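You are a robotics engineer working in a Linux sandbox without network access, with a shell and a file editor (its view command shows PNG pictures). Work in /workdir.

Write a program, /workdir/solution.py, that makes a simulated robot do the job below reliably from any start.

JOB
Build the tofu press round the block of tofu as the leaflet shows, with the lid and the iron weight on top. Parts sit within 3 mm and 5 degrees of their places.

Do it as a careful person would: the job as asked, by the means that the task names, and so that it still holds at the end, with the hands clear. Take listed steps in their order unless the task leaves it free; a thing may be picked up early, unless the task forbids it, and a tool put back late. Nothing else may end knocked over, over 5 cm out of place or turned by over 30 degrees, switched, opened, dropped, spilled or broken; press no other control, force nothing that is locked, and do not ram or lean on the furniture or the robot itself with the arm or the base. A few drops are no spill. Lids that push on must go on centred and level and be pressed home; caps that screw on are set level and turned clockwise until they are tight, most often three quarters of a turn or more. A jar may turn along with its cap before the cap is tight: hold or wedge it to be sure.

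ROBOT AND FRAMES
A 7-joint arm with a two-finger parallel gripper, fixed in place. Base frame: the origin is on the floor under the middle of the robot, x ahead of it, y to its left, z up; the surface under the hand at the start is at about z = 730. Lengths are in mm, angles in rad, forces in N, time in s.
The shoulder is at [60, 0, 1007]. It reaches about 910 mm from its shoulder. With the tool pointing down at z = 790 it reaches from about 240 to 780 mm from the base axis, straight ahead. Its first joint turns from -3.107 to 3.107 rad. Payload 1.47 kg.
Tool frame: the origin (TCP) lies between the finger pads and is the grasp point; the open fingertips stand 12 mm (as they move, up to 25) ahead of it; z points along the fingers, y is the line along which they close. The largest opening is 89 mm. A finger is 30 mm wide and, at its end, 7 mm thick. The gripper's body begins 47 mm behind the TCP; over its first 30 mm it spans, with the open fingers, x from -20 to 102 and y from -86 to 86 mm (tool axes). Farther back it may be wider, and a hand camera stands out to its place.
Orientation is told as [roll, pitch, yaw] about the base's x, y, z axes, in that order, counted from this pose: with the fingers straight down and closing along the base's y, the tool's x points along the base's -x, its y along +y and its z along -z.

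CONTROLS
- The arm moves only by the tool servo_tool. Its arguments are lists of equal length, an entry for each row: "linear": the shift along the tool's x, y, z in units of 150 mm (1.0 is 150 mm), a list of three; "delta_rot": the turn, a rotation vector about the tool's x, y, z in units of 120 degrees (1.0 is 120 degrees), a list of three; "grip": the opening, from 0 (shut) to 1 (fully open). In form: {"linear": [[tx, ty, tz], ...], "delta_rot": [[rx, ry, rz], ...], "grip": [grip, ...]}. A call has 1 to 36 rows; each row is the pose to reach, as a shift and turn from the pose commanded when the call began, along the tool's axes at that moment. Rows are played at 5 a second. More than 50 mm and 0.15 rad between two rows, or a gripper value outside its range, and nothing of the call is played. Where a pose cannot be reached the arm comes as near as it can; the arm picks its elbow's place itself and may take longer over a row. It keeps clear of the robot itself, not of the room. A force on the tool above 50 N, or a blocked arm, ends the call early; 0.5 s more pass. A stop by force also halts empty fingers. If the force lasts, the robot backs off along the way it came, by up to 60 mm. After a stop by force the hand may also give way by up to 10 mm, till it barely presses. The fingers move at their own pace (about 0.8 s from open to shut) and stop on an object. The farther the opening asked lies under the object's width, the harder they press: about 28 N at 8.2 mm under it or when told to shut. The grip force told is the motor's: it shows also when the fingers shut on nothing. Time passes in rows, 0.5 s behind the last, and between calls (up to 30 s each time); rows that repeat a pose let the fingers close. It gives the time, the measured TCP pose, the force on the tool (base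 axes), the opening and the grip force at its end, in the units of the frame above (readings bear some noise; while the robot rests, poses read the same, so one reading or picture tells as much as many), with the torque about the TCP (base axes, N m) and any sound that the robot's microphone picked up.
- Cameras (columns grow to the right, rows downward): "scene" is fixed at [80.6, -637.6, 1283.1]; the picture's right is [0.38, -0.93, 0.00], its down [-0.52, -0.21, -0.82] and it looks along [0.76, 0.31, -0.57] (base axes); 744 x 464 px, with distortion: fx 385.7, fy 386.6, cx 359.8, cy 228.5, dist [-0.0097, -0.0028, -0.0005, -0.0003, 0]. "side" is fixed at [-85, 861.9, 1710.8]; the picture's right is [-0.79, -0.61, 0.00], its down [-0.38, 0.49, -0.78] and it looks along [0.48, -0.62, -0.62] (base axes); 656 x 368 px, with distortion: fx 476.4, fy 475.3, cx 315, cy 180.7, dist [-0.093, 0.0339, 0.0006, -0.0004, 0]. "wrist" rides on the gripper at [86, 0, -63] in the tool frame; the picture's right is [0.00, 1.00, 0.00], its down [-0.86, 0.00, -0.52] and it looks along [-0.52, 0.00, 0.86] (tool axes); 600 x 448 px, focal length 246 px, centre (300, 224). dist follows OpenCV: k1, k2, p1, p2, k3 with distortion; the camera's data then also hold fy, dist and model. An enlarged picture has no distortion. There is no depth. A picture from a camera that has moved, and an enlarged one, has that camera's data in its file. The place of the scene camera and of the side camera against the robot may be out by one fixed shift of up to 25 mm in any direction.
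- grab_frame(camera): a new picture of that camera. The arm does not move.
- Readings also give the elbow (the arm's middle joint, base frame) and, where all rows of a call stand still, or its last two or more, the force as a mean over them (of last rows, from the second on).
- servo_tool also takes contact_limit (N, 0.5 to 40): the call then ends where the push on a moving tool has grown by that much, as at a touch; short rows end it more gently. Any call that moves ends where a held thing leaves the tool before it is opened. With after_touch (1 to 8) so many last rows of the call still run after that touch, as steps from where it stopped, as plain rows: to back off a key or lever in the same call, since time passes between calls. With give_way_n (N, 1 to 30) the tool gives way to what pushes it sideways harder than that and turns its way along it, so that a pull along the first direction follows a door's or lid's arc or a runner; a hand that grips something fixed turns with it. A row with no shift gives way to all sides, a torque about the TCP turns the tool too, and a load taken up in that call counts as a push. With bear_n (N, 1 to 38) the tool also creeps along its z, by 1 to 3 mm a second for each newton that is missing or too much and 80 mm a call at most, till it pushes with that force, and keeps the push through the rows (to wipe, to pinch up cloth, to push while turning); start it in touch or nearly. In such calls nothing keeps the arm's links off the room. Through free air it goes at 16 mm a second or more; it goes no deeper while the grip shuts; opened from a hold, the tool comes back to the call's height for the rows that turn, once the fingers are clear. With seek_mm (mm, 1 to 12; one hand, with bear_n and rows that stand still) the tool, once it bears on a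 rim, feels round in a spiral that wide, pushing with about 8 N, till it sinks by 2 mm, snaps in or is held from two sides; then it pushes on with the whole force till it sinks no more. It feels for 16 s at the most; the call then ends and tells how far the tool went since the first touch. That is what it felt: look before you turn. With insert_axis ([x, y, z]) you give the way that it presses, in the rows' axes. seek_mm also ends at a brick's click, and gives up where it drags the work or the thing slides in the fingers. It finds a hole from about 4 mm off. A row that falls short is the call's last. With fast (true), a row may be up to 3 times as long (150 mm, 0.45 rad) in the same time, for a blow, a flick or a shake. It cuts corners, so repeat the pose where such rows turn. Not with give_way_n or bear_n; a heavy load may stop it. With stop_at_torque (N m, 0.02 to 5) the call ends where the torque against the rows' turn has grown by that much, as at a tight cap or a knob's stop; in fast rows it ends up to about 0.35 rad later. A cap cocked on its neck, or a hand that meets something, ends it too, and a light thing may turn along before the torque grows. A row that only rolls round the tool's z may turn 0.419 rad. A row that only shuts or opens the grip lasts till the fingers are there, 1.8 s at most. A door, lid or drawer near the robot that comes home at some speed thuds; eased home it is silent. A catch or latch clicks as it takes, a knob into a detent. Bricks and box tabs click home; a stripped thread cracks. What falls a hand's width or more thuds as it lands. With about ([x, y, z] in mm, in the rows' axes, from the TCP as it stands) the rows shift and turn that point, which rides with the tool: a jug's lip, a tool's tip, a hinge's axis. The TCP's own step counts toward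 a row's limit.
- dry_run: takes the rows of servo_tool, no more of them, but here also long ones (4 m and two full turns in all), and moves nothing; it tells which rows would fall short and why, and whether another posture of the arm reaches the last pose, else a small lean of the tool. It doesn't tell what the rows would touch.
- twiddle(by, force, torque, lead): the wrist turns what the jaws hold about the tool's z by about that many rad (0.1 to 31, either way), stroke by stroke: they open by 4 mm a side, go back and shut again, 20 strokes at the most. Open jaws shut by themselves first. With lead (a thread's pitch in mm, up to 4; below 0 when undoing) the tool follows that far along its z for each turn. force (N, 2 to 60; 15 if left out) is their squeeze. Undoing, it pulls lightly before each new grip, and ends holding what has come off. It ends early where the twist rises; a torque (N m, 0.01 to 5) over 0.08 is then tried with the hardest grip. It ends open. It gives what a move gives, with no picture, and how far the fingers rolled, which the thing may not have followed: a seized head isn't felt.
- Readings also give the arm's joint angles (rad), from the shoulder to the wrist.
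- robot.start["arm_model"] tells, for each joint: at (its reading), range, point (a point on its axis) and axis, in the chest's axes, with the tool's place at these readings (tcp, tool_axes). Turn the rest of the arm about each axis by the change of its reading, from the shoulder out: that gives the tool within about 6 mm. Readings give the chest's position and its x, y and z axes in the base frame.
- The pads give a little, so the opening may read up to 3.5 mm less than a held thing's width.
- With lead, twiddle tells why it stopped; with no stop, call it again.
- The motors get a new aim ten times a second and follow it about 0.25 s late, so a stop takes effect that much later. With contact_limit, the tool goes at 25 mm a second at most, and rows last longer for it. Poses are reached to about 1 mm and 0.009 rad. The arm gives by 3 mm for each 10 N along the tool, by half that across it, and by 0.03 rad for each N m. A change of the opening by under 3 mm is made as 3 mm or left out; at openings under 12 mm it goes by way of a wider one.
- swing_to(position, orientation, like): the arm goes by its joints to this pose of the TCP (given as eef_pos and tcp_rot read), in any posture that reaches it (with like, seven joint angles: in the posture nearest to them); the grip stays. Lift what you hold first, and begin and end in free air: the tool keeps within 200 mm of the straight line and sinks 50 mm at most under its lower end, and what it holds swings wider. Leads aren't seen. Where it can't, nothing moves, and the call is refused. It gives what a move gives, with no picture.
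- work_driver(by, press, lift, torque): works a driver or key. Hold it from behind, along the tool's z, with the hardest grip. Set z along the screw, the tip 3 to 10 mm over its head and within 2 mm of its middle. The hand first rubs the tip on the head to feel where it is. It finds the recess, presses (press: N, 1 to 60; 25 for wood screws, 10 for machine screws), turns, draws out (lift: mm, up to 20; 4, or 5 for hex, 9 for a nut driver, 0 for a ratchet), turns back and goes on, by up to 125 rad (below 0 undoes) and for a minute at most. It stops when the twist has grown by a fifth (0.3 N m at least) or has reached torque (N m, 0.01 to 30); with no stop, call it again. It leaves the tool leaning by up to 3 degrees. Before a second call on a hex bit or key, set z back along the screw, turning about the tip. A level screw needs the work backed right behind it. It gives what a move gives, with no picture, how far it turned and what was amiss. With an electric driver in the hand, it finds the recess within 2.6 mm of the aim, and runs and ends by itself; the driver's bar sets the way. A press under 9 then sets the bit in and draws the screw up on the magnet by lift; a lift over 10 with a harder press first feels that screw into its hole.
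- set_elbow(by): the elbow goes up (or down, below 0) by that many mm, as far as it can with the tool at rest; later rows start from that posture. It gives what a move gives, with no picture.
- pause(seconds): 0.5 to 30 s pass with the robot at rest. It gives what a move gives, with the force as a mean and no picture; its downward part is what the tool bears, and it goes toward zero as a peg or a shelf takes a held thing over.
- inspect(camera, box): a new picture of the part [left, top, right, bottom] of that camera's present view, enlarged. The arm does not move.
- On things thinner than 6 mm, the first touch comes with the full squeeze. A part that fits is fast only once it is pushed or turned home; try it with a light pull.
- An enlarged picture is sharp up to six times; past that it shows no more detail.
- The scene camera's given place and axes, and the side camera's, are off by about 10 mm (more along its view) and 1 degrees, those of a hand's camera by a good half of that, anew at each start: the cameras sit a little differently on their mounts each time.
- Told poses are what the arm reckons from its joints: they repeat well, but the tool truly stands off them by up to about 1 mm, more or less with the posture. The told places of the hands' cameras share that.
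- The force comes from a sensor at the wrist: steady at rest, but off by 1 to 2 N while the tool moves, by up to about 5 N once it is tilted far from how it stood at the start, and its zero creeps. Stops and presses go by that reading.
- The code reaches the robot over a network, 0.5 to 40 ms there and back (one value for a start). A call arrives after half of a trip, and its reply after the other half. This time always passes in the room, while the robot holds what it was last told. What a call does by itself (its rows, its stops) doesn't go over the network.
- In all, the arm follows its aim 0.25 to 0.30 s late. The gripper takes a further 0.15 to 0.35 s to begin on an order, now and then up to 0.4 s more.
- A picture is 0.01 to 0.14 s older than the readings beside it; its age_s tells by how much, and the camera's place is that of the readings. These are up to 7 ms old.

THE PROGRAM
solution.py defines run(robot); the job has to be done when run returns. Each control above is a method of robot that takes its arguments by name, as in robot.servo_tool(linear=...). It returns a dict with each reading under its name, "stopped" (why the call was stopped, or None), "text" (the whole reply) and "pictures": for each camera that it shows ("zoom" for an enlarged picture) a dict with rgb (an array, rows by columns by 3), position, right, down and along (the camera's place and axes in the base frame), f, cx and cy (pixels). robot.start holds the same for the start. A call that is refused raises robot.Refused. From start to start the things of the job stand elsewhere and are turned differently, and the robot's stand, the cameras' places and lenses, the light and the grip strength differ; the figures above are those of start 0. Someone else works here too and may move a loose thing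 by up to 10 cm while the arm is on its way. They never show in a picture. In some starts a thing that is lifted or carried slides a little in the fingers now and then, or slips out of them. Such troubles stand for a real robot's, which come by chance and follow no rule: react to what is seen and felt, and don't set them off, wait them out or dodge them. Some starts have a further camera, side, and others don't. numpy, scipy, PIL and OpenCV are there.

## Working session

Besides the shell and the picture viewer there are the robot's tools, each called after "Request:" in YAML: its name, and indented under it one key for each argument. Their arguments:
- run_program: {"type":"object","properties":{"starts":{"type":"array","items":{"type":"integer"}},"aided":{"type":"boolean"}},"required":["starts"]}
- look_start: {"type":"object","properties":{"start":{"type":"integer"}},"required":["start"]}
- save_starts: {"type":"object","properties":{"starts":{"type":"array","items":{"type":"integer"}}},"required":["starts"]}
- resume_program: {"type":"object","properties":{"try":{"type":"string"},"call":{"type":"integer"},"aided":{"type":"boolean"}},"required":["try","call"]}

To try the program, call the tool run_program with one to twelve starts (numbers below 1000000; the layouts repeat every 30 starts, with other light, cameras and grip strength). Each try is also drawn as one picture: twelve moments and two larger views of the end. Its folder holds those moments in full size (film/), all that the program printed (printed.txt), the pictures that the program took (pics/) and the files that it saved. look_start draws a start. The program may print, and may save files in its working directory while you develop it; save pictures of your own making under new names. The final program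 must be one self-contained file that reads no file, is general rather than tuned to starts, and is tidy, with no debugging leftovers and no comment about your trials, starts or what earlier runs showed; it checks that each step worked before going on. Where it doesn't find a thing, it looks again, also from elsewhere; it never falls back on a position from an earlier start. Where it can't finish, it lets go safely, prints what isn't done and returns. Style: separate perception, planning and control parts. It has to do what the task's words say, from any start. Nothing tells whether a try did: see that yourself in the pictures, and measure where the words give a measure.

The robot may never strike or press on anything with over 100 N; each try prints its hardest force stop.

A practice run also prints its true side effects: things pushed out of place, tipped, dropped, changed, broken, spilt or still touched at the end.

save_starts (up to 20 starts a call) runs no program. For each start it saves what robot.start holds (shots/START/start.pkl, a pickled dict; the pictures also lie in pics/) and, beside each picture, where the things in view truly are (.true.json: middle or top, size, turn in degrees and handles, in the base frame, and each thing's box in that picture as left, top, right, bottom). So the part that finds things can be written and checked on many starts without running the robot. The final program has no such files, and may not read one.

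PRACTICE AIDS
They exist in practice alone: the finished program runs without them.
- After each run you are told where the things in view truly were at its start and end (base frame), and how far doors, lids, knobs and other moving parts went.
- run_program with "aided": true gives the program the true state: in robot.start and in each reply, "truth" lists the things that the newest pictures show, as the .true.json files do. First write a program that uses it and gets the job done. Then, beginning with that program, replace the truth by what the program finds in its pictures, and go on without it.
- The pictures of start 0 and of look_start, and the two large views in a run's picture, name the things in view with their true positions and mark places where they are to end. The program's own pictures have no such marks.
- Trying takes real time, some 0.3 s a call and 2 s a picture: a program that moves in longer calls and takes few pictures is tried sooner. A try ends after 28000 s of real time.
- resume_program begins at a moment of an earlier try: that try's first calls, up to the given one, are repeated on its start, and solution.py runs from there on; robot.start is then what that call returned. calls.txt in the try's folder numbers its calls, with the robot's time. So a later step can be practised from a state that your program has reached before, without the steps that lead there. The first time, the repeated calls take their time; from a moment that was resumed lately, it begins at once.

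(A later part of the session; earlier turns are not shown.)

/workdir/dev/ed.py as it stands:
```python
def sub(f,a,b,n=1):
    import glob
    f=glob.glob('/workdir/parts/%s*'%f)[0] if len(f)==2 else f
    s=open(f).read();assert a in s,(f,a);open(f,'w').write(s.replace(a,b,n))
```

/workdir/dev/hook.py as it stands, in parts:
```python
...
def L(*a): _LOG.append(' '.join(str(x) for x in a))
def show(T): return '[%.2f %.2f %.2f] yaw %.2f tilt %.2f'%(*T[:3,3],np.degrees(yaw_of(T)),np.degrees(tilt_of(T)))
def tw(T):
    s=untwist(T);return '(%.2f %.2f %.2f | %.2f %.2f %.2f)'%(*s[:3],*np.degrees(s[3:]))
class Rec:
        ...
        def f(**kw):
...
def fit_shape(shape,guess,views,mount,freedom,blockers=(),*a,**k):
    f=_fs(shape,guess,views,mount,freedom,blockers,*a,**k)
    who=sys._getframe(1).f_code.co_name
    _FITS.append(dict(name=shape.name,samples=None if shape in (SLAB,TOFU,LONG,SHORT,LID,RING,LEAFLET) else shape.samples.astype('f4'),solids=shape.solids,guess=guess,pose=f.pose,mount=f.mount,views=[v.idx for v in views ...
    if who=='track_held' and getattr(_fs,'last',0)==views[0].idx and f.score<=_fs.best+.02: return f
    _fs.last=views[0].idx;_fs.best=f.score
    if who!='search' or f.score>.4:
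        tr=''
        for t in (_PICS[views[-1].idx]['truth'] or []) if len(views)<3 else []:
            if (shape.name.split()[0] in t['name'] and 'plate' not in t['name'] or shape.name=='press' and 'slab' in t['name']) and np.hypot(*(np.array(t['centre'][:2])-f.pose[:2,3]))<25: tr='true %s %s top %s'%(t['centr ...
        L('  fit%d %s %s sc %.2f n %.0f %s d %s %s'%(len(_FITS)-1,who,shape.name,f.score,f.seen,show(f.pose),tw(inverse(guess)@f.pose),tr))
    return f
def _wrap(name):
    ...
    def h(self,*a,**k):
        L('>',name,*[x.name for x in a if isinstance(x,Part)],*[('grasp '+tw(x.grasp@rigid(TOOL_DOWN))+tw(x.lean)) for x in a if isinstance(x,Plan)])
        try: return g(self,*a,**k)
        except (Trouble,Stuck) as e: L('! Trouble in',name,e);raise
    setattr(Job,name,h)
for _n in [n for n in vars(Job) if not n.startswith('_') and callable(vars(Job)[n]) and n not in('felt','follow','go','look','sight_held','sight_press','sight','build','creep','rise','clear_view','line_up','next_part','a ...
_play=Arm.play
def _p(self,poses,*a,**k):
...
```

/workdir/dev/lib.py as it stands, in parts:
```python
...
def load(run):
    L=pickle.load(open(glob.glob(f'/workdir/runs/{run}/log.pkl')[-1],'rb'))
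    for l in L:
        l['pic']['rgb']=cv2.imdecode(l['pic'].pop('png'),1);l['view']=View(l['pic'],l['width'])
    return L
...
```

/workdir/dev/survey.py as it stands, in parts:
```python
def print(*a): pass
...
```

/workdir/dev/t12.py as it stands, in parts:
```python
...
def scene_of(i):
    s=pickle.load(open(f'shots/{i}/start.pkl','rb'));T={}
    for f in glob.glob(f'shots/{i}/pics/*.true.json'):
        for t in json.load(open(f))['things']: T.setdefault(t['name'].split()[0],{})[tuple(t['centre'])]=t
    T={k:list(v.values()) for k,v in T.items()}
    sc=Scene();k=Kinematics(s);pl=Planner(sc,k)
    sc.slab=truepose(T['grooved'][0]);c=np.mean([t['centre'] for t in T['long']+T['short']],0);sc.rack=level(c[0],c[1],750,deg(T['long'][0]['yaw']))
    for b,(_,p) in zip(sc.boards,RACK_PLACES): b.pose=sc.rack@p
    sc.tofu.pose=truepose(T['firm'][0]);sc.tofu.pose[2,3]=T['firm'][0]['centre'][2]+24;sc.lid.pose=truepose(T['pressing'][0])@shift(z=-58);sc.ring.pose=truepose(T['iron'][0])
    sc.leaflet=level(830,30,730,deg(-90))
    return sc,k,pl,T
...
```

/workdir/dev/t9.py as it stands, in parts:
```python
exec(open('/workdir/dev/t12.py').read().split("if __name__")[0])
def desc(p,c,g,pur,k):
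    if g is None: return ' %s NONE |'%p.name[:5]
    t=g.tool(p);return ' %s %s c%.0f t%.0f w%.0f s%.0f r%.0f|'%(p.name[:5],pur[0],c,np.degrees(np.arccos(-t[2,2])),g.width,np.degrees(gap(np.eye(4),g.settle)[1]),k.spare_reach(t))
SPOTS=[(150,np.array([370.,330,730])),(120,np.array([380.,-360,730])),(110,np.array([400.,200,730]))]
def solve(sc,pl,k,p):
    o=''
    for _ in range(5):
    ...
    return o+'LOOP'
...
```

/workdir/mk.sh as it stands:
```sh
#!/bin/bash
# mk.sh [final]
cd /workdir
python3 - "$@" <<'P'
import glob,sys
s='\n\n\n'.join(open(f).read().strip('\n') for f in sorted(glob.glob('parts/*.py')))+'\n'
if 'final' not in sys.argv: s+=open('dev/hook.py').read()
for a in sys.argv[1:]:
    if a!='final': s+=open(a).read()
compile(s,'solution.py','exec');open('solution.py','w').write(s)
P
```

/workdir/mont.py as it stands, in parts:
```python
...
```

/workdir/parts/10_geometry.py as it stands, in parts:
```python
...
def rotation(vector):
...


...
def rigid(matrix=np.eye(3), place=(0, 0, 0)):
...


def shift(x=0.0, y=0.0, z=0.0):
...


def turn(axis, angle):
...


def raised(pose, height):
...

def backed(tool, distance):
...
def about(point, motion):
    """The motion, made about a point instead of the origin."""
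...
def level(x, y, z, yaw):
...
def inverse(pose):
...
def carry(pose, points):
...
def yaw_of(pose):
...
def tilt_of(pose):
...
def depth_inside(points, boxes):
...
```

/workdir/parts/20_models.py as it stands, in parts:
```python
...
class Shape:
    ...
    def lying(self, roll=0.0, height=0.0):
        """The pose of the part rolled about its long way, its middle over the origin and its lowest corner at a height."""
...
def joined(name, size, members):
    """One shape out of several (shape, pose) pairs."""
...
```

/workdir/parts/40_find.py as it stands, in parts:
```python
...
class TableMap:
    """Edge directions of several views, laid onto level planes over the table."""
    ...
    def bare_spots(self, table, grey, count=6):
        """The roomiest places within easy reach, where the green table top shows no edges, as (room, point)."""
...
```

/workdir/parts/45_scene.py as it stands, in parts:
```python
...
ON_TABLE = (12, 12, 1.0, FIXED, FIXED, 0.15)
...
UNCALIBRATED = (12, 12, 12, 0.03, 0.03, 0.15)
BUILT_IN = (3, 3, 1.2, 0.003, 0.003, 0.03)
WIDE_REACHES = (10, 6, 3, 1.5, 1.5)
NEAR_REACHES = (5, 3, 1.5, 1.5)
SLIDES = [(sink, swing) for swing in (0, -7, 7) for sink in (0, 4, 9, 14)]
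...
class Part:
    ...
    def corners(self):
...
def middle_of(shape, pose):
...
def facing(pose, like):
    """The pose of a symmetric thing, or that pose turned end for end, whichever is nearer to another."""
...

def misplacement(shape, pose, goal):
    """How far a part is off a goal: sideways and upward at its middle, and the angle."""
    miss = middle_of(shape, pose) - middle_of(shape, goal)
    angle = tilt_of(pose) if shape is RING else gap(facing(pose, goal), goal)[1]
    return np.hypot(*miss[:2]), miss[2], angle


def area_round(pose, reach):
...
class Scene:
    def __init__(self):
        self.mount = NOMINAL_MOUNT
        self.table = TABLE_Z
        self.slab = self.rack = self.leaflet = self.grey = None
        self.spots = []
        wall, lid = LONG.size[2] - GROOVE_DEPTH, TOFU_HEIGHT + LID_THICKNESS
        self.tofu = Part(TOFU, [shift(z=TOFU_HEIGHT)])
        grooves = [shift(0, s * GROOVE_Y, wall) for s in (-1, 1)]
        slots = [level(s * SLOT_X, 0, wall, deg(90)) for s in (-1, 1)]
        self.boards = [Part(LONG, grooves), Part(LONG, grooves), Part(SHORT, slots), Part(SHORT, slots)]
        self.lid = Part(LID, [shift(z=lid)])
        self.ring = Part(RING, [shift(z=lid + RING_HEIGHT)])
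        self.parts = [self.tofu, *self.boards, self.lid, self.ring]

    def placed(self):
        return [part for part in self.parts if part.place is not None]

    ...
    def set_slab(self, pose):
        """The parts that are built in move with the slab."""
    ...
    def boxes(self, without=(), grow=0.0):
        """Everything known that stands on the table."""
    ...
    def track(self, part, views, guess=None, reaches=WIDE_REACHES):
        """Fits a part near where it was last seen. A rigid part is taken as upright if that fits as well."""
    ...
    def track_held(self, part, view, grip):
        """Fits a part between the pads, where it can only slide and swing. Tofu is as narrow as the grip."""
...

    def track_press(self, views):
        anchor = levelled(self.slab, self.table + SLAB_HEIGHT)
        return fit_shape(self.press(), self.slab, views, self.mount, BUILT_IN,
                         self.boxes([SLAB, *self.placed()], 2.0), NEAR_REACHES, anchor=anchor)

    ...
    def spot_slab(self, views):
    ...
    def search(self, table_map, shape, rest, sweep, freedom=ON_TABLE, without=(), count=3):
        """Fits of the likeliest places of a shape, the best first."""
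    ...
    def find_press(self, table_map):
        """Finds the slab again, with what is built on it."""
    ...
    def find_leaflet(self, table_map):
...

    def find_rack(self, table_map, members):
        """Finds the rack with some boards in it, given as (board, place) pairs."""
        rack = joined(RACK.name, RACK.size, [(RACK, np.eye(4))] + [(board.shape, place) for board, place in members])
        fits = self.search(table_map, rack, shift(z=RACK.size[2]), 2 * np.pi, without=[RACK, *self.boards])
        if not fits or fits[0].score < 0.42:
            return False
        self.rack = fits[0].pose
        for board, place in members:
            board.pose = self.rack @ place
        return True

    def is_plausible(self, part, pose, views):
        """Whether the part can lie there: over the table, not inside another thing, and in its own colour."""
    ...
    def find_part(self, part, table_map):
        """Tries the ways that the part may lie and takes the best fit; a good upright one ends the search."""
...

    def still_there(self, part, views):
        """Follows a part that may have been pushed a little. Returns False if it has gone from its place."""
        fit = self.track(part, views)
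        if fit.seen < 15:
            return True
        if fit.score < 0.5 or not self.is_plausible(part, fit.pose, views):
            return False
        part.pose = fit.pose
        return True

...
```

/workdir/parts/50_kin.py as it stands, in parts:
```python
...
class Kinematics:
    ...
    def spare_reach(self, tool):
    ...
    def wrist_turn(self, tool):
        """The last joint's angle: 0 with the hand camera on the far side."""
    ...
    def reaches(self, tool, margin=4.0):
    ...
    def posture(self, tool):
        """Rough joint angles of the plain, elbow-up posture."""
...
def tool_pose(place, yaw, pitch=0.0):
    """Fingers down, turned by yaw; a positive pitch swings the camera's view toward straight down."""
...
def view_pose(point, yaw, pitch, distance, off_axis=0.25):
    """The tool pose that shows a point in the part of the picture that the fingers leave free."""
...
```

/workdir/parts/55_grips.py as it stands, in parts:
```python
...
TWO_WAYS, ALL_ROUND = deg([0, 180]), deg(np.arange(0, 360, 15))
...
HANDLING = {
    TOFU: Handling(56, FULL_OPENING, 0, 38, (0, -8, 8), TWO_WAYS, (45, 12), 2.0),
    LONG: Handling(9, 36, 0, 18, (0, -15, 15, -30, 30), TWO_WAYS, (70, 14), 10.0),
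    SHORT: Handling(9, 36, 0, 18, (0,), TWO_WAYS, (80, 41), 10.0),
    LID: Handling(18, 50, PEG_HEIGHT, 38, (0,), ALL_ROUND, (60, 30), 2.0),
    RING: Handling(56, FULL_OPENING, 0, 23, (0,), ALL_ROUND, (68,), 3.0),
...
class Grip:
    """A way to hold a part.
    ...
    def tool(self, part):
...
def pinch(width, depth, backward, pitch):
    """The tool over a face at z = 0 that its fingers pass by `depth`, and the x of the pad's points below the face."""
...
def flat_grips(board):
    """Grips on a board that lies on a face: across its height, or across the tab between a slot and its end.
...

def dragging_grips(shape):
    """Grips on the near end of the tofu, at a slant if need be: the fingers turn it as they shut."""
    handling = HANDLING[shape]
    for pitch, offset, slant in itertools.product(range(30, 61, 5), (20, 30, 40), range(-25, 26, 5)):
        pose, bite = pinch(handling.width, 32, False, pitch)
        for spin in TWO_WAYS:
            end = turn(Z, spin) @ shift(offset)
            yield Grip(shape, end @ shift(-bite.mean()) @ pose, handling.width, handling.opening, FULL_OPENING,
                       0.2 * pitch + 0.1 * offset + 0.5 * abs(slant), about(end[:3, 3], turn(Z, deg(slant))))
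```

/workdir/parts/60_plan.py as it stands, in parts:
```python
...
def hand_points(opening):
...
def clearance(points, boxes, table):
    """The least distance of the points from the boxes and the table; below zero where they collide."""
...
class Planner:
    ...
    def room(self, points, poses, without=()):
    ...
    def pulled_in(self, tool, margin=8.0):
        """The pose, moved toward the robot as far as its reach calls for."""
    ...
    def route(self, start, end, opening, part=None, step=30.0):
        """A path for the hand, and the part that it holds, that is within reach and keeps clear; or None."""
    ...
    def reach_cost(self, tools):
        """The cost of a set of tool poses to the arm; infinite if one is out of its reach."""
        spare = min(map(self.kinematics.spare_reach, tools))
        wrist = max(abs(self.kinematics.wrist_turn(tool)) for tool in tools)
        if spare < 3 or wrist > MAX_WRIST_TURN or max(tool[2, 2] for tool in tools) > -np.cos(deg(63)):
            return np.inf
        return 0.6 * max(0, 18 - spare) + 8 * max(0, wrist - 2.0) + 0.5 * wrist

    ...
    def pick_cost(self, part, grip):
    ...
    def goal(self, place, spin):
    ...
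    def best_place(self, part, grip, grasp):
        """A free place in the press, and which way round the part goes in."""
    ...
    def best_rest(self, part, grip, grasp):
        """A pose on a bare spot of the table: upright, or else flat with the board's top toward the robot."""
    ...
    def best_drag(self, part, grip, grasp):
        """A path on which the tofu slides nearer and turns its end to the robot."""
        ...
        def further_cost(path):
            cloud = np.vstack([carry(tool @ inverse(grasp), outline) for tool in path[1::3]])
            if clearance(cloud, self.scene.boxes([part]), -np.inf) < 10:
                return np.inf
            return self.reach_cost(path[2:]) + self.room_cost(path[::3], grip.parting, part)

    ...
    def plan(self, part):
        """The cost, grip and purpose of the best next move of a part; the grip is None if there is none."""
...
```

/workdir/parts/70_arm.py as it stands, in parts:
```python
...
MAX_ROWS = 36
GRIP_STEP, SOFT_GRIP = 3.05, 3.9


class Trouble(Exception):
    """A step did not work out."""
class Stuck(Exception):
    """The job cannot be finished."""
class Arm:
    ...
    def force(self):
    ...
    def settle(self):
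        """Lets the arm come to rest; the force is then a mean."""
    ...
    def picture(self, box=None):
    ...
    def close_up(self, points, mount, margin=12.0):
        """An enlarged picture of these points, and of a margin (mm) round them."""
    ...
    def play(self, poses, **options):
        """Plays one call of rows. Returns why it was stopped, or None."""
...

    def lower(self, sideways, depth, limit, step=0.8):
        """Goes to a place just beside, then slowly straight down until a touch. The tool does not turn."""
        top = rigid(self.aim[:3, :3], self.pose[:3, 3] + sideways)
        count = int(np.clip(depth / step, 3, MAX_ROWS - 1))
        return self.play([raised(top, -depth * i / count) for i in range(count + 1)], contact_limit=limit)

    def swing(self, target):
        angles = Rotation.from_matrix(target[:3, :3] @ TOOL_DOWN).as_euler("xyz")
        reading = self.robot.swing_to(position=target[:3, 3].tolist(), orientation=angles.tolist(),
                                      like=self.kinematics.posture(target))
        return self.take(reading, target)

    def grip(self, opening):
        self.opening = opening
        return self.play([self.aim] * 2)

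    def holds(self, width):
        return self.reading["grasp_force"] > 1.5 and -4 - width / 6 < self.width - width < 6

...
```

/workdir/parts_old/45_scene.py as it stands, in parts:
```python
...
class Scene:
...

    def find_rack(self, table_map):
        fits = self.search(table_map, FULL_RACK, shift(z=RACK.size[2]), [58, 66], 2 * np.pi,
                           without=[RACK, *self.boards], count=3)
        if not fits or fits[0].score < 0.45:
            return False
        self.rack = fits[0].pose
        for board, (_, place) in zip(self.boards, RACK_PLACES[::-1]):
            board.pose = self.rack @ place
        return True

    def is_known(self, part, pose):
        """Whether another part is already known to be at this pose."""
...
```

View /workdir/pics/sf.png

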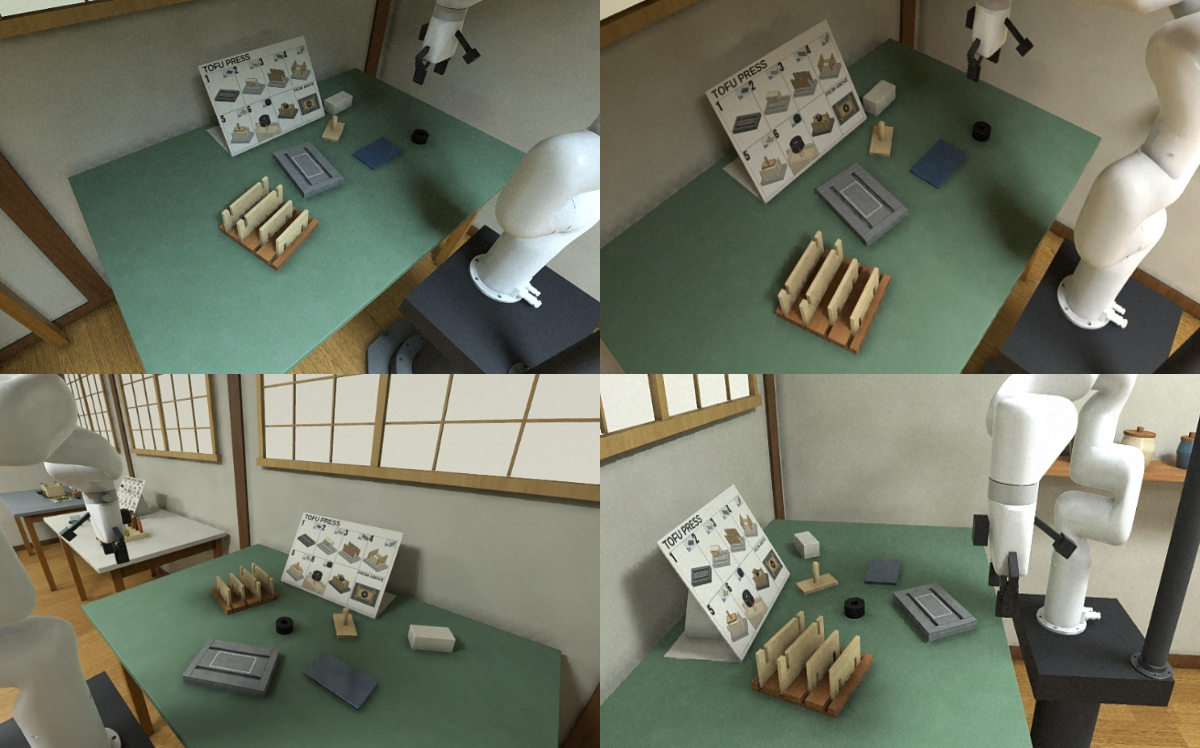

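```bash
cd /workdir; python3 - <<'E'
exec(open('dev/ed.py').read())
s=open('parts/55_grips.py').read()
a=s.index('def dragging_grips')
s=s[:a]+'''def dragging_grips(tofu):
    """Grips that reach farther than one that lifts: near the tofu's end, leaning over it, or at a slant.

    Fingers that shut at a slant turn the tofu.
    """
    breadth, depth = tofu.size[1], 40.0
    for pitch, roll in itertools.product(range(0, 61, 10), (0, -15, 15, -21, 21, -26, 26)):
        cos, sin = np.cos(deg(roll)), abs(np.sin(deg(roll)))
        width = breadth * cos + depth * sin
        pose, bite = pinch(width, (depth * cos - breadth * sin) / 2, False, pitch)
        pose = shift(-bite.mean(), 0, -depth / 2) @ turn(X, deg(roll)) @ pose
        for offset, slant, spin in itertools.product((0, 20, 35), (0, -12, 12, -24, 24), TWO_WAYS):
            end = turn(Z, spin) @ shift(offset)
            cost = 0.2 * pitch + 0.5 * abs(roll) + 0.1 * offset + 0.6 * abs(slant)
            yield Grip(tofu, end @ pose, width, FULL_OPENING, FULL_OPENING, cost, about(end[:3, 3], turn(Z, deg(slant))))
'''
open('parts/55_grips.py','w').write(s)
sub('60','return 0.6 * max(0, 18 - spare) +','return 0.6 * max(0, 18 - spare) + 4 * max(0, 7 - spare) +')
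sub('70','''GRIP_STEP, SOFT_GRIP = 3.05, 3.9
''','')
s=open('parts/70_arm.py').read()
a=s.index('    def lower');b=s.index('    def swing')
s=s[:a]+'''    def lower(self, top, depth, limit, step=0.8):
        """Goes to a pose close by, then slowly straight down until a touch."""
        count = int(np.clip(depth / step, 3, MAX_ROWS - 1))
        return self.play([raised(top, -depth * i / count) for i in range(count + 1)], contact_limit=limit)

'''+s[b:]
a=s.index('    def holds')
s=s[:a].rstrip()+'\n'
open('parts/70_arm.py','w').write(s)
E
cat > parts/80_job.py <<'E'
# =============================================================================
# The job
# =============================================================================

SURVEY = ((-30, 90), (-330, 90), (-250, 270), (30, 270), (330, 270), (250, 90))
SLAB_VIEWS = ((90, -25, 290), (130, 10, 230), (180, 0, 290), (270, -25, 290), (270, 30, 270))
SURVEY_HEIGHT = 1100.0
CARRY_HEIGHT = 118.0
LOOKING_OPENING = 14.0
TOFU_SQUEEZE = 7.0
# Sideways (mm), lengthways (mm) and turned (degrees): where a part that does not go in is tried next.
NUDGES = ((0, 0, 0), (1.1, 0, 0), (-1.1, 0, 0), (0, 0, 0.8), (0, 0, -0.8), (0, 1.2, 0), (0, -1.2, 0))
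MAX_MOVES = 45


class Job:
    def __init__(self, robot):
        self.arm = Arm(robot)
        self.scene = Scene()
        self.planner = Planner(self.scene, self.arm.kinematics)
        self.surveyed = False
        self.part = self.grip = self.purpose = self.grasp = None
        self.holding, self.unloaded = False, 0.0

    # ---- moving

    def fingers_hold(self):
        """Whether the part is between the fingers. Tofu is held so lightly that its weight has to tell."""
        arm, width = self.arm, self.grip.width
        if self.part.shape is TOFU:
            return arm.reading["grasp_force"] > 0.8 or self.unloaded - arm.force[2] > 1.8
        return arm.reading["grasp_force"] > 1.5 and -5 < arm.width - width < 6

    def felt(self, stopped):
        """Follows the held part through a move, and notices when it is gone."""
        if self.holding:
            self.part.pose = self.arm.pose @ inverse(self.grasp)
            if not self.fingers_hold():
                self.arm.settle()
            if not self.fingers_hold():
                self.holding = False
                raise Trouble(f"the {self.part.name} slipped out of the fingers")
        return stopped

    def follow(self, path, **options):
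        stopped = self.felt(self.arm.follow(path, **options))
        if stopped:
            raise Trouble(f"a move was {stopped}")

    def go(self, target):
        path = self.planner.route(self.arm.aim, target, self.arm.opening, self.part if self.holding else None)
        if path is None:
            raise Trouble("there is no clear way")
        self.follow(path)

    def creep(self, target, limit):
        """A short straight move that ends at a touch."""
        return self.felt(self.arm.follow(self.arm.kinematics.path(self.arm.aim, target, 5), contact_limit=limit))

    def rise(self, height):
        if height > 1:
            self.follow(self.planner.rise(self.arm.aim, height))

    # ---- looking

    def look(self, shape, pose, margin=12.0):
        return self.arm.close_up(shape.corners(pose), self.scene.mount, margin)

    def stand_back(self):
        """Rises for wide views. Empty fingers are then nearly shut, so that they hide the least."""
        self.rise(self.scene.table + 220 - self.arm.pose[2, 3])
        if not self.holding:
            self.arm.opening = LOOKING_OPENING

    def survey(self, nudge=0.0):
        """Wide views of the whole table."""
        arm, views = self.arm, []
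        self.stand_back()
        self.follow(self.planner.rise(arm.aim, max(SURVEY_HEIGHT - arm.pose[2, 3], 1), 30))
        for y, yaw in SURVEY:
            pose = self.planner.pulled_in(tool_pose((540 + nudge, y, SURVEY_HEIGHT - abs(nudge)), deg(yaw + nudge / 4)))
            if self.surveyed or not arm.swing(pose):
                self.go(pose)
            self.surveyed = True
            views.append(arm.picture())
        return views

    def views_round(self, pose, distance=340):
        """Three views of a place on the table, from different sides."""
        self.stand_back()
        point, views = np.r_[pose[:2, 3], self.scene.table + 40], []
        for yaw in (100, 180, 260):
            self.go(self.planner.pulled_in(view_pose(point, np.arctan2(point[1], point[0]) + deg(yaw), 0, distance)))
            views.append(self.arm.picture())
        return views

    def calibrate(self):
        """Finds the slab, and with it the camera's mount. Returns the map of the table."""
        scene = self.scene
        for nudge in (0, 60, -60):
            wide_views, close_views = self.survey(nudge), []
            if scene.spot_slab(wide_views):
                for yaw, pitch, distance in SLAB_VIEWS:
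                    self.go(self.planner.pulled_in(view_pose(scene.slab[:3, 3], deg(yaw), deg(pitch), distance)))
                    close_views.append(self.look(SLAB, scene.slab, 25))
                if scene.calibrate(close_views, wide_views):
                    return TableMap(wide_views, scene.mount)
        raise Stuck("the slab was not found")

    def find_missing(self, table_map):
        """Finds whatever has no known place, with further surveys if need be."""
        for nudge in (60, -60, 0):
            missing = self.scene.find_missing(table_map)
            if not missing:
                return
            table_map = TableMap(self.survey(nudge), self.scene.mount)
        raise Stuck(f"the {missing[0]} was not found")

    def take_stock(self, pose):
        """Looks afresh at everything round a place where something went amiss."""
        views = self.views_round(pose)
        self.scene.forget_moved(views, pose, self.part if self.holding else None)
        self.find_missing(TableMap(views, self.scene.mount, area_round(pose, 250)))

    def sight(self, part, views):
        """Fits a loose part afresh; if it lies askew, to the earlier views as well."""
        views.append(self.look(part.shape, part.pose, 20))
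        fit = self.scene.track(part, views[-1:])
        if fit.score < 0.55:
            raise Trouble(f"the {part.name} is not where it was")
        if tilt_of(fit.pose) > deg(10) and len(views) > 1:
            fit = self.scene.track(part, views, fit.pose, NEAR_REACHES)
        part.pose = fit.pose

    def sight_held(self):
        part = self.part
        view = self.look(part.shape, part.pose)
        self.felt(None)
        fit = self.scene.track_held(part, view, self.grip)
        if fit is None or fit.score < 0.4:
            raise Trouble(f"the {part.name} was not made out in the fingers")
        part.pose, self.grasp = fit.pose, inverse(fit.pose) @ view.tool

    def sight_press(self):
        """Fits the press afresh. Returns whether it is about where it was."""
        scene = self.scene
        fit = scene.track_press([self.look(SLAB, scene.slab)], self.part if self.holding else None)
        if fit.score >= 0.5:
            scene.set_slab(fit.pose)
        return fit.score >= 0.5

    # ---- taking and letting go

    def approach(self, part, grip):
        """Brings the open fingers round a part, looking at it on the way."""
        self.arm.opening, views = grip.opening, []
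        for distance in (120, 50, 18)[:2 + grip.shallow]:
            self.go(self.planner.pulled_in(backed(grip.tool(part), distance), 3))
            self.sight(part, views)
        if not self.arm.kinematics.reaches(grip.tool(part), 0.0):
            raise Trouble(f"the {part.name} lies farther off than it seemed")
        if self.creep(grip.tool(part), 3.0) and gap(self.arm.pose, grip.tool(part))[0] > 3.5:
            raise Trouble(f"the fingers met something on their way to the {part.name}")

    def take(self):
        arm, part, grip = self.arm, self.part, self.grip
        self.approach(part, grip)
        self.unloaded = arm.force[2]
        if arm.grip(grip.width - TOFU_SQUEEZE if part.shape is TOFU else 0):
            arm.grip(arm.opening)
        if not self.fingers_hold():
            raise Trouble(f"the {part.name} is not between the fingers")
        part.pose = part.pose @ grip.settle
        self.holding, self.grasp = True, inverse(part.pose) @ arm.pose

    def lift(self):
        self.rise(self.scene.table + CARRY_HEIGHT - self.part.corners()[:, 2].min())
        self.sight_held()

    def release(self):
        """Opens the fingers and draws them back the way they came."""
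        self.holding = False
        self.arm.grip(self.grip.parting)
        self.creep(self.planner.pulled_in(backed(self.arm.aim, 30), 1), 8.0)
        self.rise(45)

    def drag(self):
        path = self.planner.best_drag(self.part, self.grip, self.grasp)[1]
        if path is not None:
            self.arm.follow(path, contact_limit=8.0)
            self.part.pose = self.arm.pose @ inverse(self.grasp)
        self.release()

    def set_down(self):
        """Sets the held part on a bare spot of the table, from where it can be taken with a better grip."""
        rest = self.planner.best_rest(self.part, self.grip, self.grasp)[1]
        if rest is None:
            raise Stuck(f"there is no place to set the {self.part.name} down")
        self.go(self.planner.pulled_in(raised(rest, 90) @ self.grasp))
        for height in (30, 8):
            self.sight_held()
            self.creep(raised(rest, height) @ self.grasp, 3.0)
        self.felt(self.arm.lower(self.arm.aim, 16, 2.0))
        self.release()
        self.part.pose = rest

    # ---- building in

    def line_up(self, choice, height):
        """Holds the part at a height over its place, as the pictures of both show it."""
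        for _ in range(4):
            if self.creep(raised(self.planner.goal(*choice), height) @ self.grasp, 3.0):
                return False
            self.sight_held()
            if not self.sight_press():
                return False
            distance, angle = gap(self.part.pose, raised(self.planner.goal(*choice), height))
            if distance < 2.0 and angle < 0.012:
                return True
        return distance < 3.0 and angle < 0.025

    def seat(self, goal):
        """Lowers the part till it bears, and looks whether it is home. If not, it is tried a little beside."""
        arm, part, handling = self.arm, self.part, HANDLING[self.part.shape]
        foot = -Z * (SLOT_DEPTH if part.shape is SHORT else part.shape.size[2])
        for across, along, yaw in NUDGES[:1 if part.shape is TOFU else None]:
            miss = carry(goal, foot + (along, across, 0)) - carry(part.pose, foot)
            top = rigid(rotation(Z * deg(yaw)) @ arm.aim[:3, :3], arm.pose[:3, 3] + miss * (1, 1, 0))
            if not self.felt(arm.lower(top, 2.5 - miss[2], handling.push)):
                self.felt(arm.lower(arm.aim, 2.5, handling.push / 2))
            self.sight_held()
            if (part.corners() - part.shape.corners(goal))[:, 2].max() < 3.0 and is_home(part.shape, part.pose, goal):
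                return True
            self.creep(raised(goal, handling.hovers[-1]) @ self.grasp, 15.0)
            self.sight_held()
        return False

    def insert(self):
        """Puts the held part into its place. Returns False if that cannot be done with this grip."""
        part, hovers = self.part, HANDLING[self.part.shape].hovers
        for _ in range(3):
            choice = self.planner.best_place(part, self.grip, self.grasp)[1]
            if choice is None:
                break
            self.go(self.planner.pulled_in(raised(self.planner.goal(*choice), hovers[0] + 25) @ self.grasp, 3))
            if not self.sight_press():
                self.take_stock(self.scene.slab)
            elif all(self.line_up(choice, height) for height in hovers) and self.seat(self.planner.goal(*choice)):
                self.release()
                part.place, part.pose = choice[0], self.planner.goal(*choice)
                return True
            self.lift()
        return False

    def check(self, parts):
        """Looks whether built-in parts sit in their places; if in doubt, from other sides too."""
        scene = self.scene
        views = [self.look(SLAB, scene.slab)]
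        if scene.astray(parts, views):
            views += self.views_round(scene.slab, 260)
            for part in scene.astray(parts, views):
                part.place = None
                self.part = part
                raise Trouble(f"the {part.name} does not sit in its place")

    # ---- the order of work

    def choose(self):
        """The next part in the leaflet's order, and how to grip it; of two like boards, the easier one."""
        loose = self.scene.loose()
        plans = [(*self.planner.plan(part), part) for part in loose if part.shape is loose[0].shape]
        _, self.grip, self.purpose, self.part = min(plans, key=lambda plan: plan[0])
        if self.grip is None:
            raise Stuck(f"the {self.part.name} cannot be gripped where it lies")

    def move(self):
        """Takes the next part, unless one is still in the fingers, and brings it a step on."""
        if not self.holding:
            self.choose()
            self.take()
        if self.purpose == DRAG:
            self.drag()
            return
        self.lift()
        if self.purpose == INSERT and self.insert():
            self.check([self.part])
        else:
            self.purpose = REST
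            self.set_down()

    def recover(self):
        """After a mishap with empty fingers: draws back and finds out where things are now."""
        if self.arm.opening < self.grip.parting:
            self.arm.grip(self.grip.parting)
        self.creep(self.planner.pulled_in(backed(self.arm.aim, 40), 1), 10.0)
        self.take_stock(self.part.pose)

    def build(self):
        scene = self.scene
        table_map = self.calibrate()
        scene.spots = table_map.bare_spots(scene.table, scene.grey)
        self.find_missing(table_map)
        unsure = False
        for _ in range(MAX_MOVES):
            try:
                if unsure:
                    self.recover()
                    unsure = False
                if not scene.loose():
                    self.stand_back()
                    return
                self.move()
            except Trouble as trouble:
                print(f"Trying again: {trouble}.")
                unsure = not self.holding
        raise Stuck("too many tries failed")

    def give_up(self):
        """Leaves the hand empty and clear of the table."""
        try:
            if self.holding:
                self.lift()
                self.set_down()
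        except (Trouble, Stuck):
            if self.holding:
                self.arm.follow(self.arm.kinematics.path(self.arm.aim, raised(self.arm.aim, -300), 5), contact_limit=3.0)
                self.arm.grip(self.grip.parting)
        self.arm.follow(self.planner.rise(self.arm.aim, 100))


def run(robot):
    job = Job(robot)
    try:
        job.build()
        print("Done: the press is built, with the lid and the weight on top.")
    except (Stuck, Trouble, robot.Refused) as reason:
        job.give_up()
        print(f"Not done, because {reason}. Not in place:", ", ".join(part.name for part in job.scene.loose()))
E
python3 - <<'E'
exec(open('/workdir/dev/ed.py').read())
s=open('/workdir/parts/45_scene.py').read()
a=s.index('    def still_there')
s=s[:a]+'''    def find_missing(self, table_map):
        """Searches for everything whose place is not known. Returns the names of what it needs and did not find."""
        if self.press_lost:
            self.press_lost = not self.find_press(table_map)
        if self.leaflet is None:
            self.find_leaflet(table_map)
        if self.rack is None:
            self.find_rack(table_map)
        for part in self.loose():
            if part.pose is None:
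                self.find_part(part, table_map)
        return ["slab"] * self.press_lost + [part.name for part in self.parts if part.pose is None]

    def forget_moved(self, views, centre, held=None):
        """Follows what has been pushed a little near a place, and forgets where the things that have gone were."""
        def near(pose):
            return np.hypot(*(pose - centre)[:2, 3]) < 260

        if near(self.slab):
            fit = self.track_press(views, held)
            self.press_lost = fit.score < 0.45
            if not self.press_lost:
                self.set_slab(fit.pose)
        if self.rack is not None and near(self.rack):
            places = [(b, inverse(self.rack) @ b.pose) for b in self.boards if b.place is None and b is not held]
            self.racked = [(b, place) for b, place in places if tilt_of(place) < 0.1 and np.abs(place[:3, 3]).max() < 85]
            fit = fit_shape(RACK, self.rack, views, self.mount, ON_TABLE, self.boxes([RACK], 1.5), WIDE_REACHES)
            self.rack = fit.pose if fit.score > 0.4 else None
        for part in self.loose():
            if part is not held and near(part.pose):
                fit = self.track(part, views)
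                if fit.seen > 15:
                    part.pose = fit.pose if fit.score > 0.5 and self.is_plausible(part, fit.pose, views) else None

    def astray(self, parts, views):
        """Those of some built-in parts that the views do not show in their places."""
        fit = self.track_press(views)
        if fit.score >= 0.5:
            self.set_slab(fit.pose)
        fits = [fit_shape(part.shape, part.pose, views, self.mount, SEATED, self.boxes([part], 1.0), NEAR_REACHES)
                for part in parts]
        return [part for part, fit in zip(parts, fits) if fit.score < 0.45 or not is_home(part.shape, fit.pose, part.pose)]
'''
open('/workdir/parts/45_scene.py','w').write(s)
sub('45','''    def find_rack(self, table_map, members):
        """Finds the rack with some boards in it, given as (board, place) pairs."""
        rack = joined(RACK.name, RACK.size, [(RACK, np.eye(4))] + [(board.shape, place) for board, place in members])
        fits = self.search(table_map, rack, shift(z=RACK.size[2]), 2 * np.pi, without=[RACK, *self.boards])
        if not fits or fits[0].score < 0.42:
            return False
        self.rack = fits[0].pose
        for board, place in members:
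            board.pose = self.rack @ place
        return True
''','''    def find_rack(self, table_map):
        """Finds the rack, with the boards that last stood in it."""
        members = [(RACK, np.eye(4))] + [(board.shape, place) for board, place in self.racked]
        fits = self.search(table_map, joined(RACK.name, RACK.size, members), shift(z=RACK.size[2]), 2 * np.pi,
                           without=[RACK, *self.boards])
        if fits and fits[0].score > 0.42:
            self.rack = fits[0].pose
            for board, place in self.racked:
                if board.pose is None:
                    board.pose = self.rack @ place
''')
sub('45','''        self.parts = [self.tofu, *self.boards, self.lid, self.ring]
''','''        self.parts = [self.tofu, *self.boards, self.lid, self.ring]
        self.racked = [(board, place) for board, (_, place) in zip(self.boards, RACK_PLACES)]
        self.press_lost = False
''')
sub('45','''    def track_press(self, views):
''','''    def track_press(self, views, held=None):
''')
sub('45','''def misplacement(shape, pose, goal):
    """How far a part is off a goal: sideways and upward at its middle, and the angle."""
    miss = middle_of(shape, pose) - middle_of(shape, goal)
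    angle = tilt_of(pose) if shape is RING else gap(facing(pose, goal), goal)[1]
    return np.hypot(*miss[:2]), miss[2], angle
''','''def is_home(shape, pose, goal):
    """Whether a part is in its place, with some margin left for what the pictures cannot tell."""
    miss = middle_of(shape, pose) - middle_of(shape, goal)
    angle = tilt_of(pose) if shape is RING else gap(facing(pose, goal), goal)[1]
    return np.hypot(*miss[:2]) < 2.2 and -4.5 < miss[2] < 2.5 and angle < deg(2.2 if shape in BOARDS else 3.5)
''')
sub('45','BUILT_IN = (3, 3, 1.2, 0.003, 0.003, 0.03)\n','BUILT_IN = (3, 3, 1.2, 0.003, 0.003, 0.03)\nSEATED = (3, 3, 2, 0.02, 0.03, 0.05)\n')
sub('45','''    def track_press(self, views, held=None):
''','''    def track_press(self, views):
''')
sub('45','self.track_press(views, held)','self.track_press(views)')
sub('80','fit = scene.track_press([self.look(SLAB, scene.slab)], self.part if self.holding else None)','fit = scene.track_press([self.look(SLAB, scene.slab)])')
sub('70','''    def swing(self, target):
        angles = Rotation.from_matrix(target[:3, :3] @ TOOL_DOWN).as_euler("xyz")
        reading = self.robot.swing_to(position=target[:3, 3].tolist(), orientation=angles.tolist(),
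                                      like=self.kinematics.posture(target))
        return self.take(reading, target)
''','''    def swing(self, target):
        """Goes by the joints into the plain posture. Returns whether it got there."""
        angles = Rotation.from_matrix(target[:3, :3] @ TOOL_DOWN).as_euler("xyz")
        try:
            reading = self.robot.swing_to(position=target[:3, 3].tolist(), orientation=angles.tolist(),
                                          like=self.kinematics.posture(target))
        except self.robot.Refused:
            return False
        return not self.take(reading, target)
''')
h=open('/workdir/dev/hook.py').read()
h=h.replace("""L('>',name,*[x.name for x in a if isinstance(x,Part)],*[('grasp '+tw(x.grasp@rigid(TOOL_DOWN))+tw(x.lean)) for x in a if isinstance(x,Plan)])""",
"""L('>',name,self.part.name if self.part else '',*([self.purpose,'w%.1f'%self.grip.width,'grasp '+tw(self.grip.pose@rigid(TOOL_DOWN))+tw(self.grip.settle),'spare %.0f'%self.arm.kinematics.spare_reach(self.grip.tool(self.part)),show(self.part.pose)] if name=='take' else []))""")
h=h.replace("'clear_view','line_up','next_part','approach','release')","'stand_back','line_up','choose','approach','release','fingers_hold','move','lift')")
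h=h.replace("""    if who!='search' or f.score>.4:""","""    if who=='<listcomp>': who='astray'
    if who!='search' or f.score>.45:""")
h=h.replace("_play=Arm.play","""_home=is_home
def is_home(shape,pose,goal):
    r=_home(shape,pose,goal);L('  HOME',sys._getframe(1).f_code.co_name,shape.name,r,tw(inverse(goal@shift(z=-shape.size[2]/2))@facing(pose,goal)@shift(z=-shape.size[2]/2)));return r
_play=Arm.play""")
open('/workdir/dev/hook.py','w').write(h)
E
cat > dev/t18.py <<'E'
exec(open("/workdir/dev/t9.py").read().rsplit("if __name__",1)[0])
for i in (18,5):
    sc,k,pl,T=scene_of(i);sc.spots=SPOTS;t0=time.time();print(solve(sc,pl,k,sc.tofu),time.time()-t0)
rng=np.random.default_rng(0)
for n in range(24):
    sc,k,pl,T=scene_of(n%20);sc.spots=SPOTS;sc.tofu.place=sc.tofu.places[0];sc.tofu.pose=pl.goal(sc.tofu.place,0)
    b=sc.boards[0 if n%3 else 3];s=1 if n%3 else -1
    if s<0:
        for q,pp in zip(sc.boards[:2],sc.boards[0].places): q.place=pp;q.pose=pl.goal(pp,0)
    roll,h,y=[(114,0,116),(90,0,150),(90,20,40),(66,0,116)][n%4];sg=-s if roll!=66 else s
    if y==40 and s>0: sc.boards[1].pose=None
    if y==40 and s<0: sc.boards[2].pose=None
    b.pose=sc.rack@shift(0,s*y,-20)@turn(Z,rng.normal()*.1)@b.shape.lying(deg(sg*roll),h)
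    t0=time.time();print(n,roll,h,'r%.0f'%np.hypot(*(middle_of(b.shape,b.pose)-k.shoulder)[:2]),solve(sc,pl,k,b),round(time.time()-t0,1))
E
./mk.sh; python3 dev/t18.py
```

```text
 tofu NONE | 0.9678640365600586
 tofu i c44 t55 w56 s0 r8| 0.01641082763671875
0 114 0 r601  short r c182 t34 w20 s0 r108| short r c121 t50 w20 s0 r16| short i c11 t0 w9 s0 r180| 6.1
1 90 0 r766  long  r c210 t30 w18 s0 r30| long  r c101 t45 w18 s0 r186| long  i c13 t0 w9 s0 r209| 5.0
2 90 20 r664  long  r c202 t5 w18 s0 r21| long  r c98 t45 w18 s0 r85| long  i c13 t0 w9 s0 r181| 5.7
3 66 0 r541  short r c102 t26 w20 s0 r84| short i c13 t0 w9 s0 r208| 3.4
4 114 0 r685  long  r c196 t1 w18 s0 r42| long  r c101 t45 w18 s0 r41| long  i c13 t0 w9 s0 r210| 5.5
5 90 0 r767  long  r c204 t15 w18 s0 r33| long  r c97 t45 w18 s0 r27| long  i c14 t0 w9 s0 r181| 4.6
6 90 20 r608  short r c114 t50 w20 s0 r182| short i c13 t0 w9 s0 r208| 3.7
7 66 0 r644  long  r c90 t21 w18 s0 r182| long  i c13 t0 w9 s0 r209| 3.3
8 114 0 r683  long  r c197 t11 w18 s0 r18| long  r c101 t45 w18 s0 r186| long  i c11 t0 w9 s0 r209| 5.1
9 90 0 r420  short r c115 t50 w20 s0 r105| short i c12 t0 w9 s0 r208| 2.2
10 90 20 r595  long  r c105 t45 w18 s0 r39| long  i c13 t0 w9 s0 r209| 2.7
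11 66 0 r780  long  r c88 t21 w18 s0 r36| long  i c12 t0 w9 s0 r181| 3.4
12 114 0 r536  short r c178 t49 w20 s0 r108| short r c121 t50 w20 s0 r16| short i c11 t0 w9 s0 r180| 5.3
13 90 0 r711  long  r c200 t0 w18 s0 r48| long  r c98 t45 w18 s0 r45| long  i c13 t0 w9 s0 r181| 5.7
14 90 20 r714  long  r c202 t0 w18 s0 r20| long  r c98 t45 w18 s0 r155| long  i c13 t0 w9 s0 r181| 5.5
15 66 0 r445  short r c105 t26 w20 s0 r165| short i c11 t0 w9 s0 r208| 3.0
16 114 0 r755  long  r c199 t11 w18 s0 r17| long  r c101 t45 w18 s0 r41| long  i c13 t0 w9 s0 r209| 5.2
17 90 0 r778  long  r c202 t15 w18 s0 r30| long  r c97 t45 w18 s0 r27| long  i c13 t0 w9 s0 r180| 4.4
18 90 20 r535  short r c114 t50 w20 s0 r110| short i c12 t0 w9 s0 r208| 3.9
19 66 0 r673  long  r c89 t21 w18 s0 r174| long  i c12 t0 w9 s0 r180| 3.0
20 114 0 r719  long  r c189 t9 w18 s0 r19| long  r c97 t45 w18 s0 r27| long  i c12 t0 w9 s0 r181| 5.0
21 90 0 r475  short r c114 t50 w20 s0 r74| short i c13 t0 w9 s0 r208| 2.5
22 90 20 r664  long  r c201 t0 w18 s0 r86| long  r c98 t45 w18 s0 r45| long  i c13 t0 w9 s0 r181| 6.8
23 66 0 r690  long  r c88 t21 w18 s0 r49| long  i c13 t0 w9 s0 r181| 3.0
```

```bash
cd /workdir; cat > dev/t19.py <<'E'
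exec(open("/workdir/dev/t9.py").read().rsplit("if __name__",1)[0])
sc,k,pl,T=scene_of(18);p=sc.tofu;print(show(p.pose))
R=[]
for g in dragging_grips(TOFU):
    t=g.tool(p);s=k.spare_reach(t)
    if s>-5: R.append((pl.room(hand_points(88.8),[t,backed(t,55)],[p]),s,np.degrees(np.arccos(-t[2,2])),g.width,np.degrees(yaw_of(g.settle)),g.pose[0,3],np.degrees(k.wrist_turn(t)),pl.reach_cost([t,raised(t,15)]),-depth_inside(carry(t,hand_points(g.opening)),TOFU.boxes(p.pose))))
print(np.array(sorted(R,reverse=True))[:14].round(1))
sc,k,pl,T=scene_of(2);sc.spots=SPOTS;b=sc.boards[0];b.pose=level(500,-350,730,1.)@LONG.lying(deg(90),0)
for g in flat_grips(LONG):
    t=g.tool(b)
    if g.width>50 and g.cost==0 and t[2,2]<0: print(pl.reach_cost([t]),pl.pick_cost(b,g),pl.best_rest(b,g,g.pose)[0])
E
python3 dev/t19.py; python3 - <<'E'
exec(open('/workdir/dev/lib.py').read())
L=load('005_start18');V=[l['view'] for l in L if l['view'].tool[2,3]>1000 and abs(l['view'].f-246)<5][:8];print(len(V))
sc=Scene();sc.find_leaflet(TableMap(V,sc.mount));print(show(sc.leaflet))
E
```

```text
[853.00 -229.00 778.00] yaw -86.00 tilt 0.00
[[   6.6   14.8   26.    67.9  -24.   -35.    98.1    2.8    1.9]
 [   6.6   10.2   26.    67.9  -24.   -20.    96.8    5.5    1.9]
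 [   6.6    9.9   26.    67.9  -12.   -20.    81.1    5.6    7.4]
 [   6.6    3.8   26.    67.9  -24.    -0.    95.1   22.2    1.9]
 [   6.6    3.    26.    67.9  -12.    -0.    79.4    inf    7.4]
 [   6.6   -2.5   26.    67.9    0.     0.  -115.8    inf   10.8]
 [   6.6   -2.5   26.    67.9    0.    -0.    64.2    inf   10.8]
 [   6.5    9.7   27.7   67.9    0.     0.8   72.5    5.6   10.5]
 [   6.5    7.2   27.7   67.9  -12.     0.8   88.4    7.2    7. ]
 [   6.5    7.2   27.7   67.9   12.     0.8   56.5    7.     8.1]
 [   6.5   -3.8   27.7   67.9  -12.    -0.8 -108.8    inf    8.1]
 [   6.2   16.1   32.4   67.9    0.     3.    82.     1.9   10.5]
 [   6.2    1.6   32.4   67.9  -24.    -3.  -102.4    inf    4.3]
 [   6.    13.3   27.7   67.9  -12.   -19.2   90.2    3.6    7. ]]
0.8360369557293317 7.421151276370984 94.61510160516342
0.734759371065565 7.421151276370984 94.38023591203196
6
[841.68 62.25 731.61] yaw -90.18 tilt 0.00
```

```bash
cd /workdir; python3 - <<'E'
exec(open('dev/ed.py').read())
sub('60','''            cloud = np.vstack([carry(tool @ inverse(grasp), outline) for tool in path[1::3]])
            if clearance(cloud, self.scene.boxes([part]), -np.inf) < 10:
''','''            cloud = np.vstack([carry(tool @ inverse(grasp), outline) for tool in path[::3]])
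            if clearance(cloud, self.scene.boxes([part]), -np.inf) < 5:
''')
sub('dev/t12.py','sc.leaflet=level(830,30,730,deg(-90))','sc.leaflet=level(830,30,730,deg(-90)) if i!=18 else level(841,62,730,deg(-90))')
E
python3 - <<'E'
exec(open("/workdir/dev/t9.py").read().rsplit("if __name__",1)[0])
sc,k,pl,T=scene_of(18);sc.spots=SPOTS;print(solve(sc,pl,k,sc.tofu))
for r in (780,820,845,860,875):
  o=''
  for a in (0,20,40,55,70,90):
    sc,k,pl,T=scene_of(5);sc.spots=SPOTS;az=deg(-28);sc.tofu.pose=level(60+r*np.cos(az),r*np.sin(az),778,az+deg(a));o+=' a%d:'%a+solve(sc,pl,k,sc.tofu).replace(' tofu','')
  print(r,o)
E
./mk.sh
```

```text
 tofu d c144 t36 w67 s12 r18| tofu i c7 t5 w56 s0 r16|
780  a0: i c15 t20 w56 s0 r25| a20: i c15 t20 w56 s0 r20| a40: i c18 t25 w56 s0 r18| a55: i c28 t40 w56 s0 r18| a70: d c119 t30 w56 s24 r27| i c6 t0 w56 s0 r58| a90: d c134 t15 w64 s0 r8| i c7 t0 w56 s0 r65|
820  a0: i c24 t30 w56 s0 r17| a20: i c25 t35 w56 s0 r22| a40: i c32 t45 w56 s0 r15| a55: d c114 t40 w56 s12 r20| i c6 t0 w56 s0 r19| a70: d c128 t50 w56 s24 r13| i c7 t0 w56 s0 r18| a90: d c145 t26 w68 s0 r10| i c7 t0 w56 s0 r25|
845  a0: i c29 t40 w56 s0 r15| a20: i c31 t45 w56 s0 r16| a40: i c48 t55 w56 s0 r6| a55: d c125 t40 w56 s24 r15| i c11 t5 w56 s0 r19| a70: d c142 t42 w64 s24 r14| i c11 t10 w56 s0 r29| a90: d c177 t39 w68 s24 r3| i c9 t5 w56 s0 r19|
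860  a0: i c33 t45 w56 s0 r16| a20: i c37 t50 w56 s0 r15| a40: d c117 t60 w56 s0 r12| i c11 t10 w56 s0 r27| a55: d c129 t50 w56 s24 r14| i c12 t10 w56 s0 r17| a70: d c151 t44 w67 s24 r11| i c13 t10 w56 s0 r22| a90: NONE |
875  a0: i c42 t50 w56 s0 r7| a20: i c57 t55 w56 s0 r4| a40: d c124 t50 w56 s12 r11| i c13 t15 w56 s0 r27| a55: d c142 t60 w56 s24 r6| i c13 t15 w56 s0 r21| a70: d c161 t55 w68 s24 r9| i c13 t15 w56 s0 r19| a90: NONE |
```

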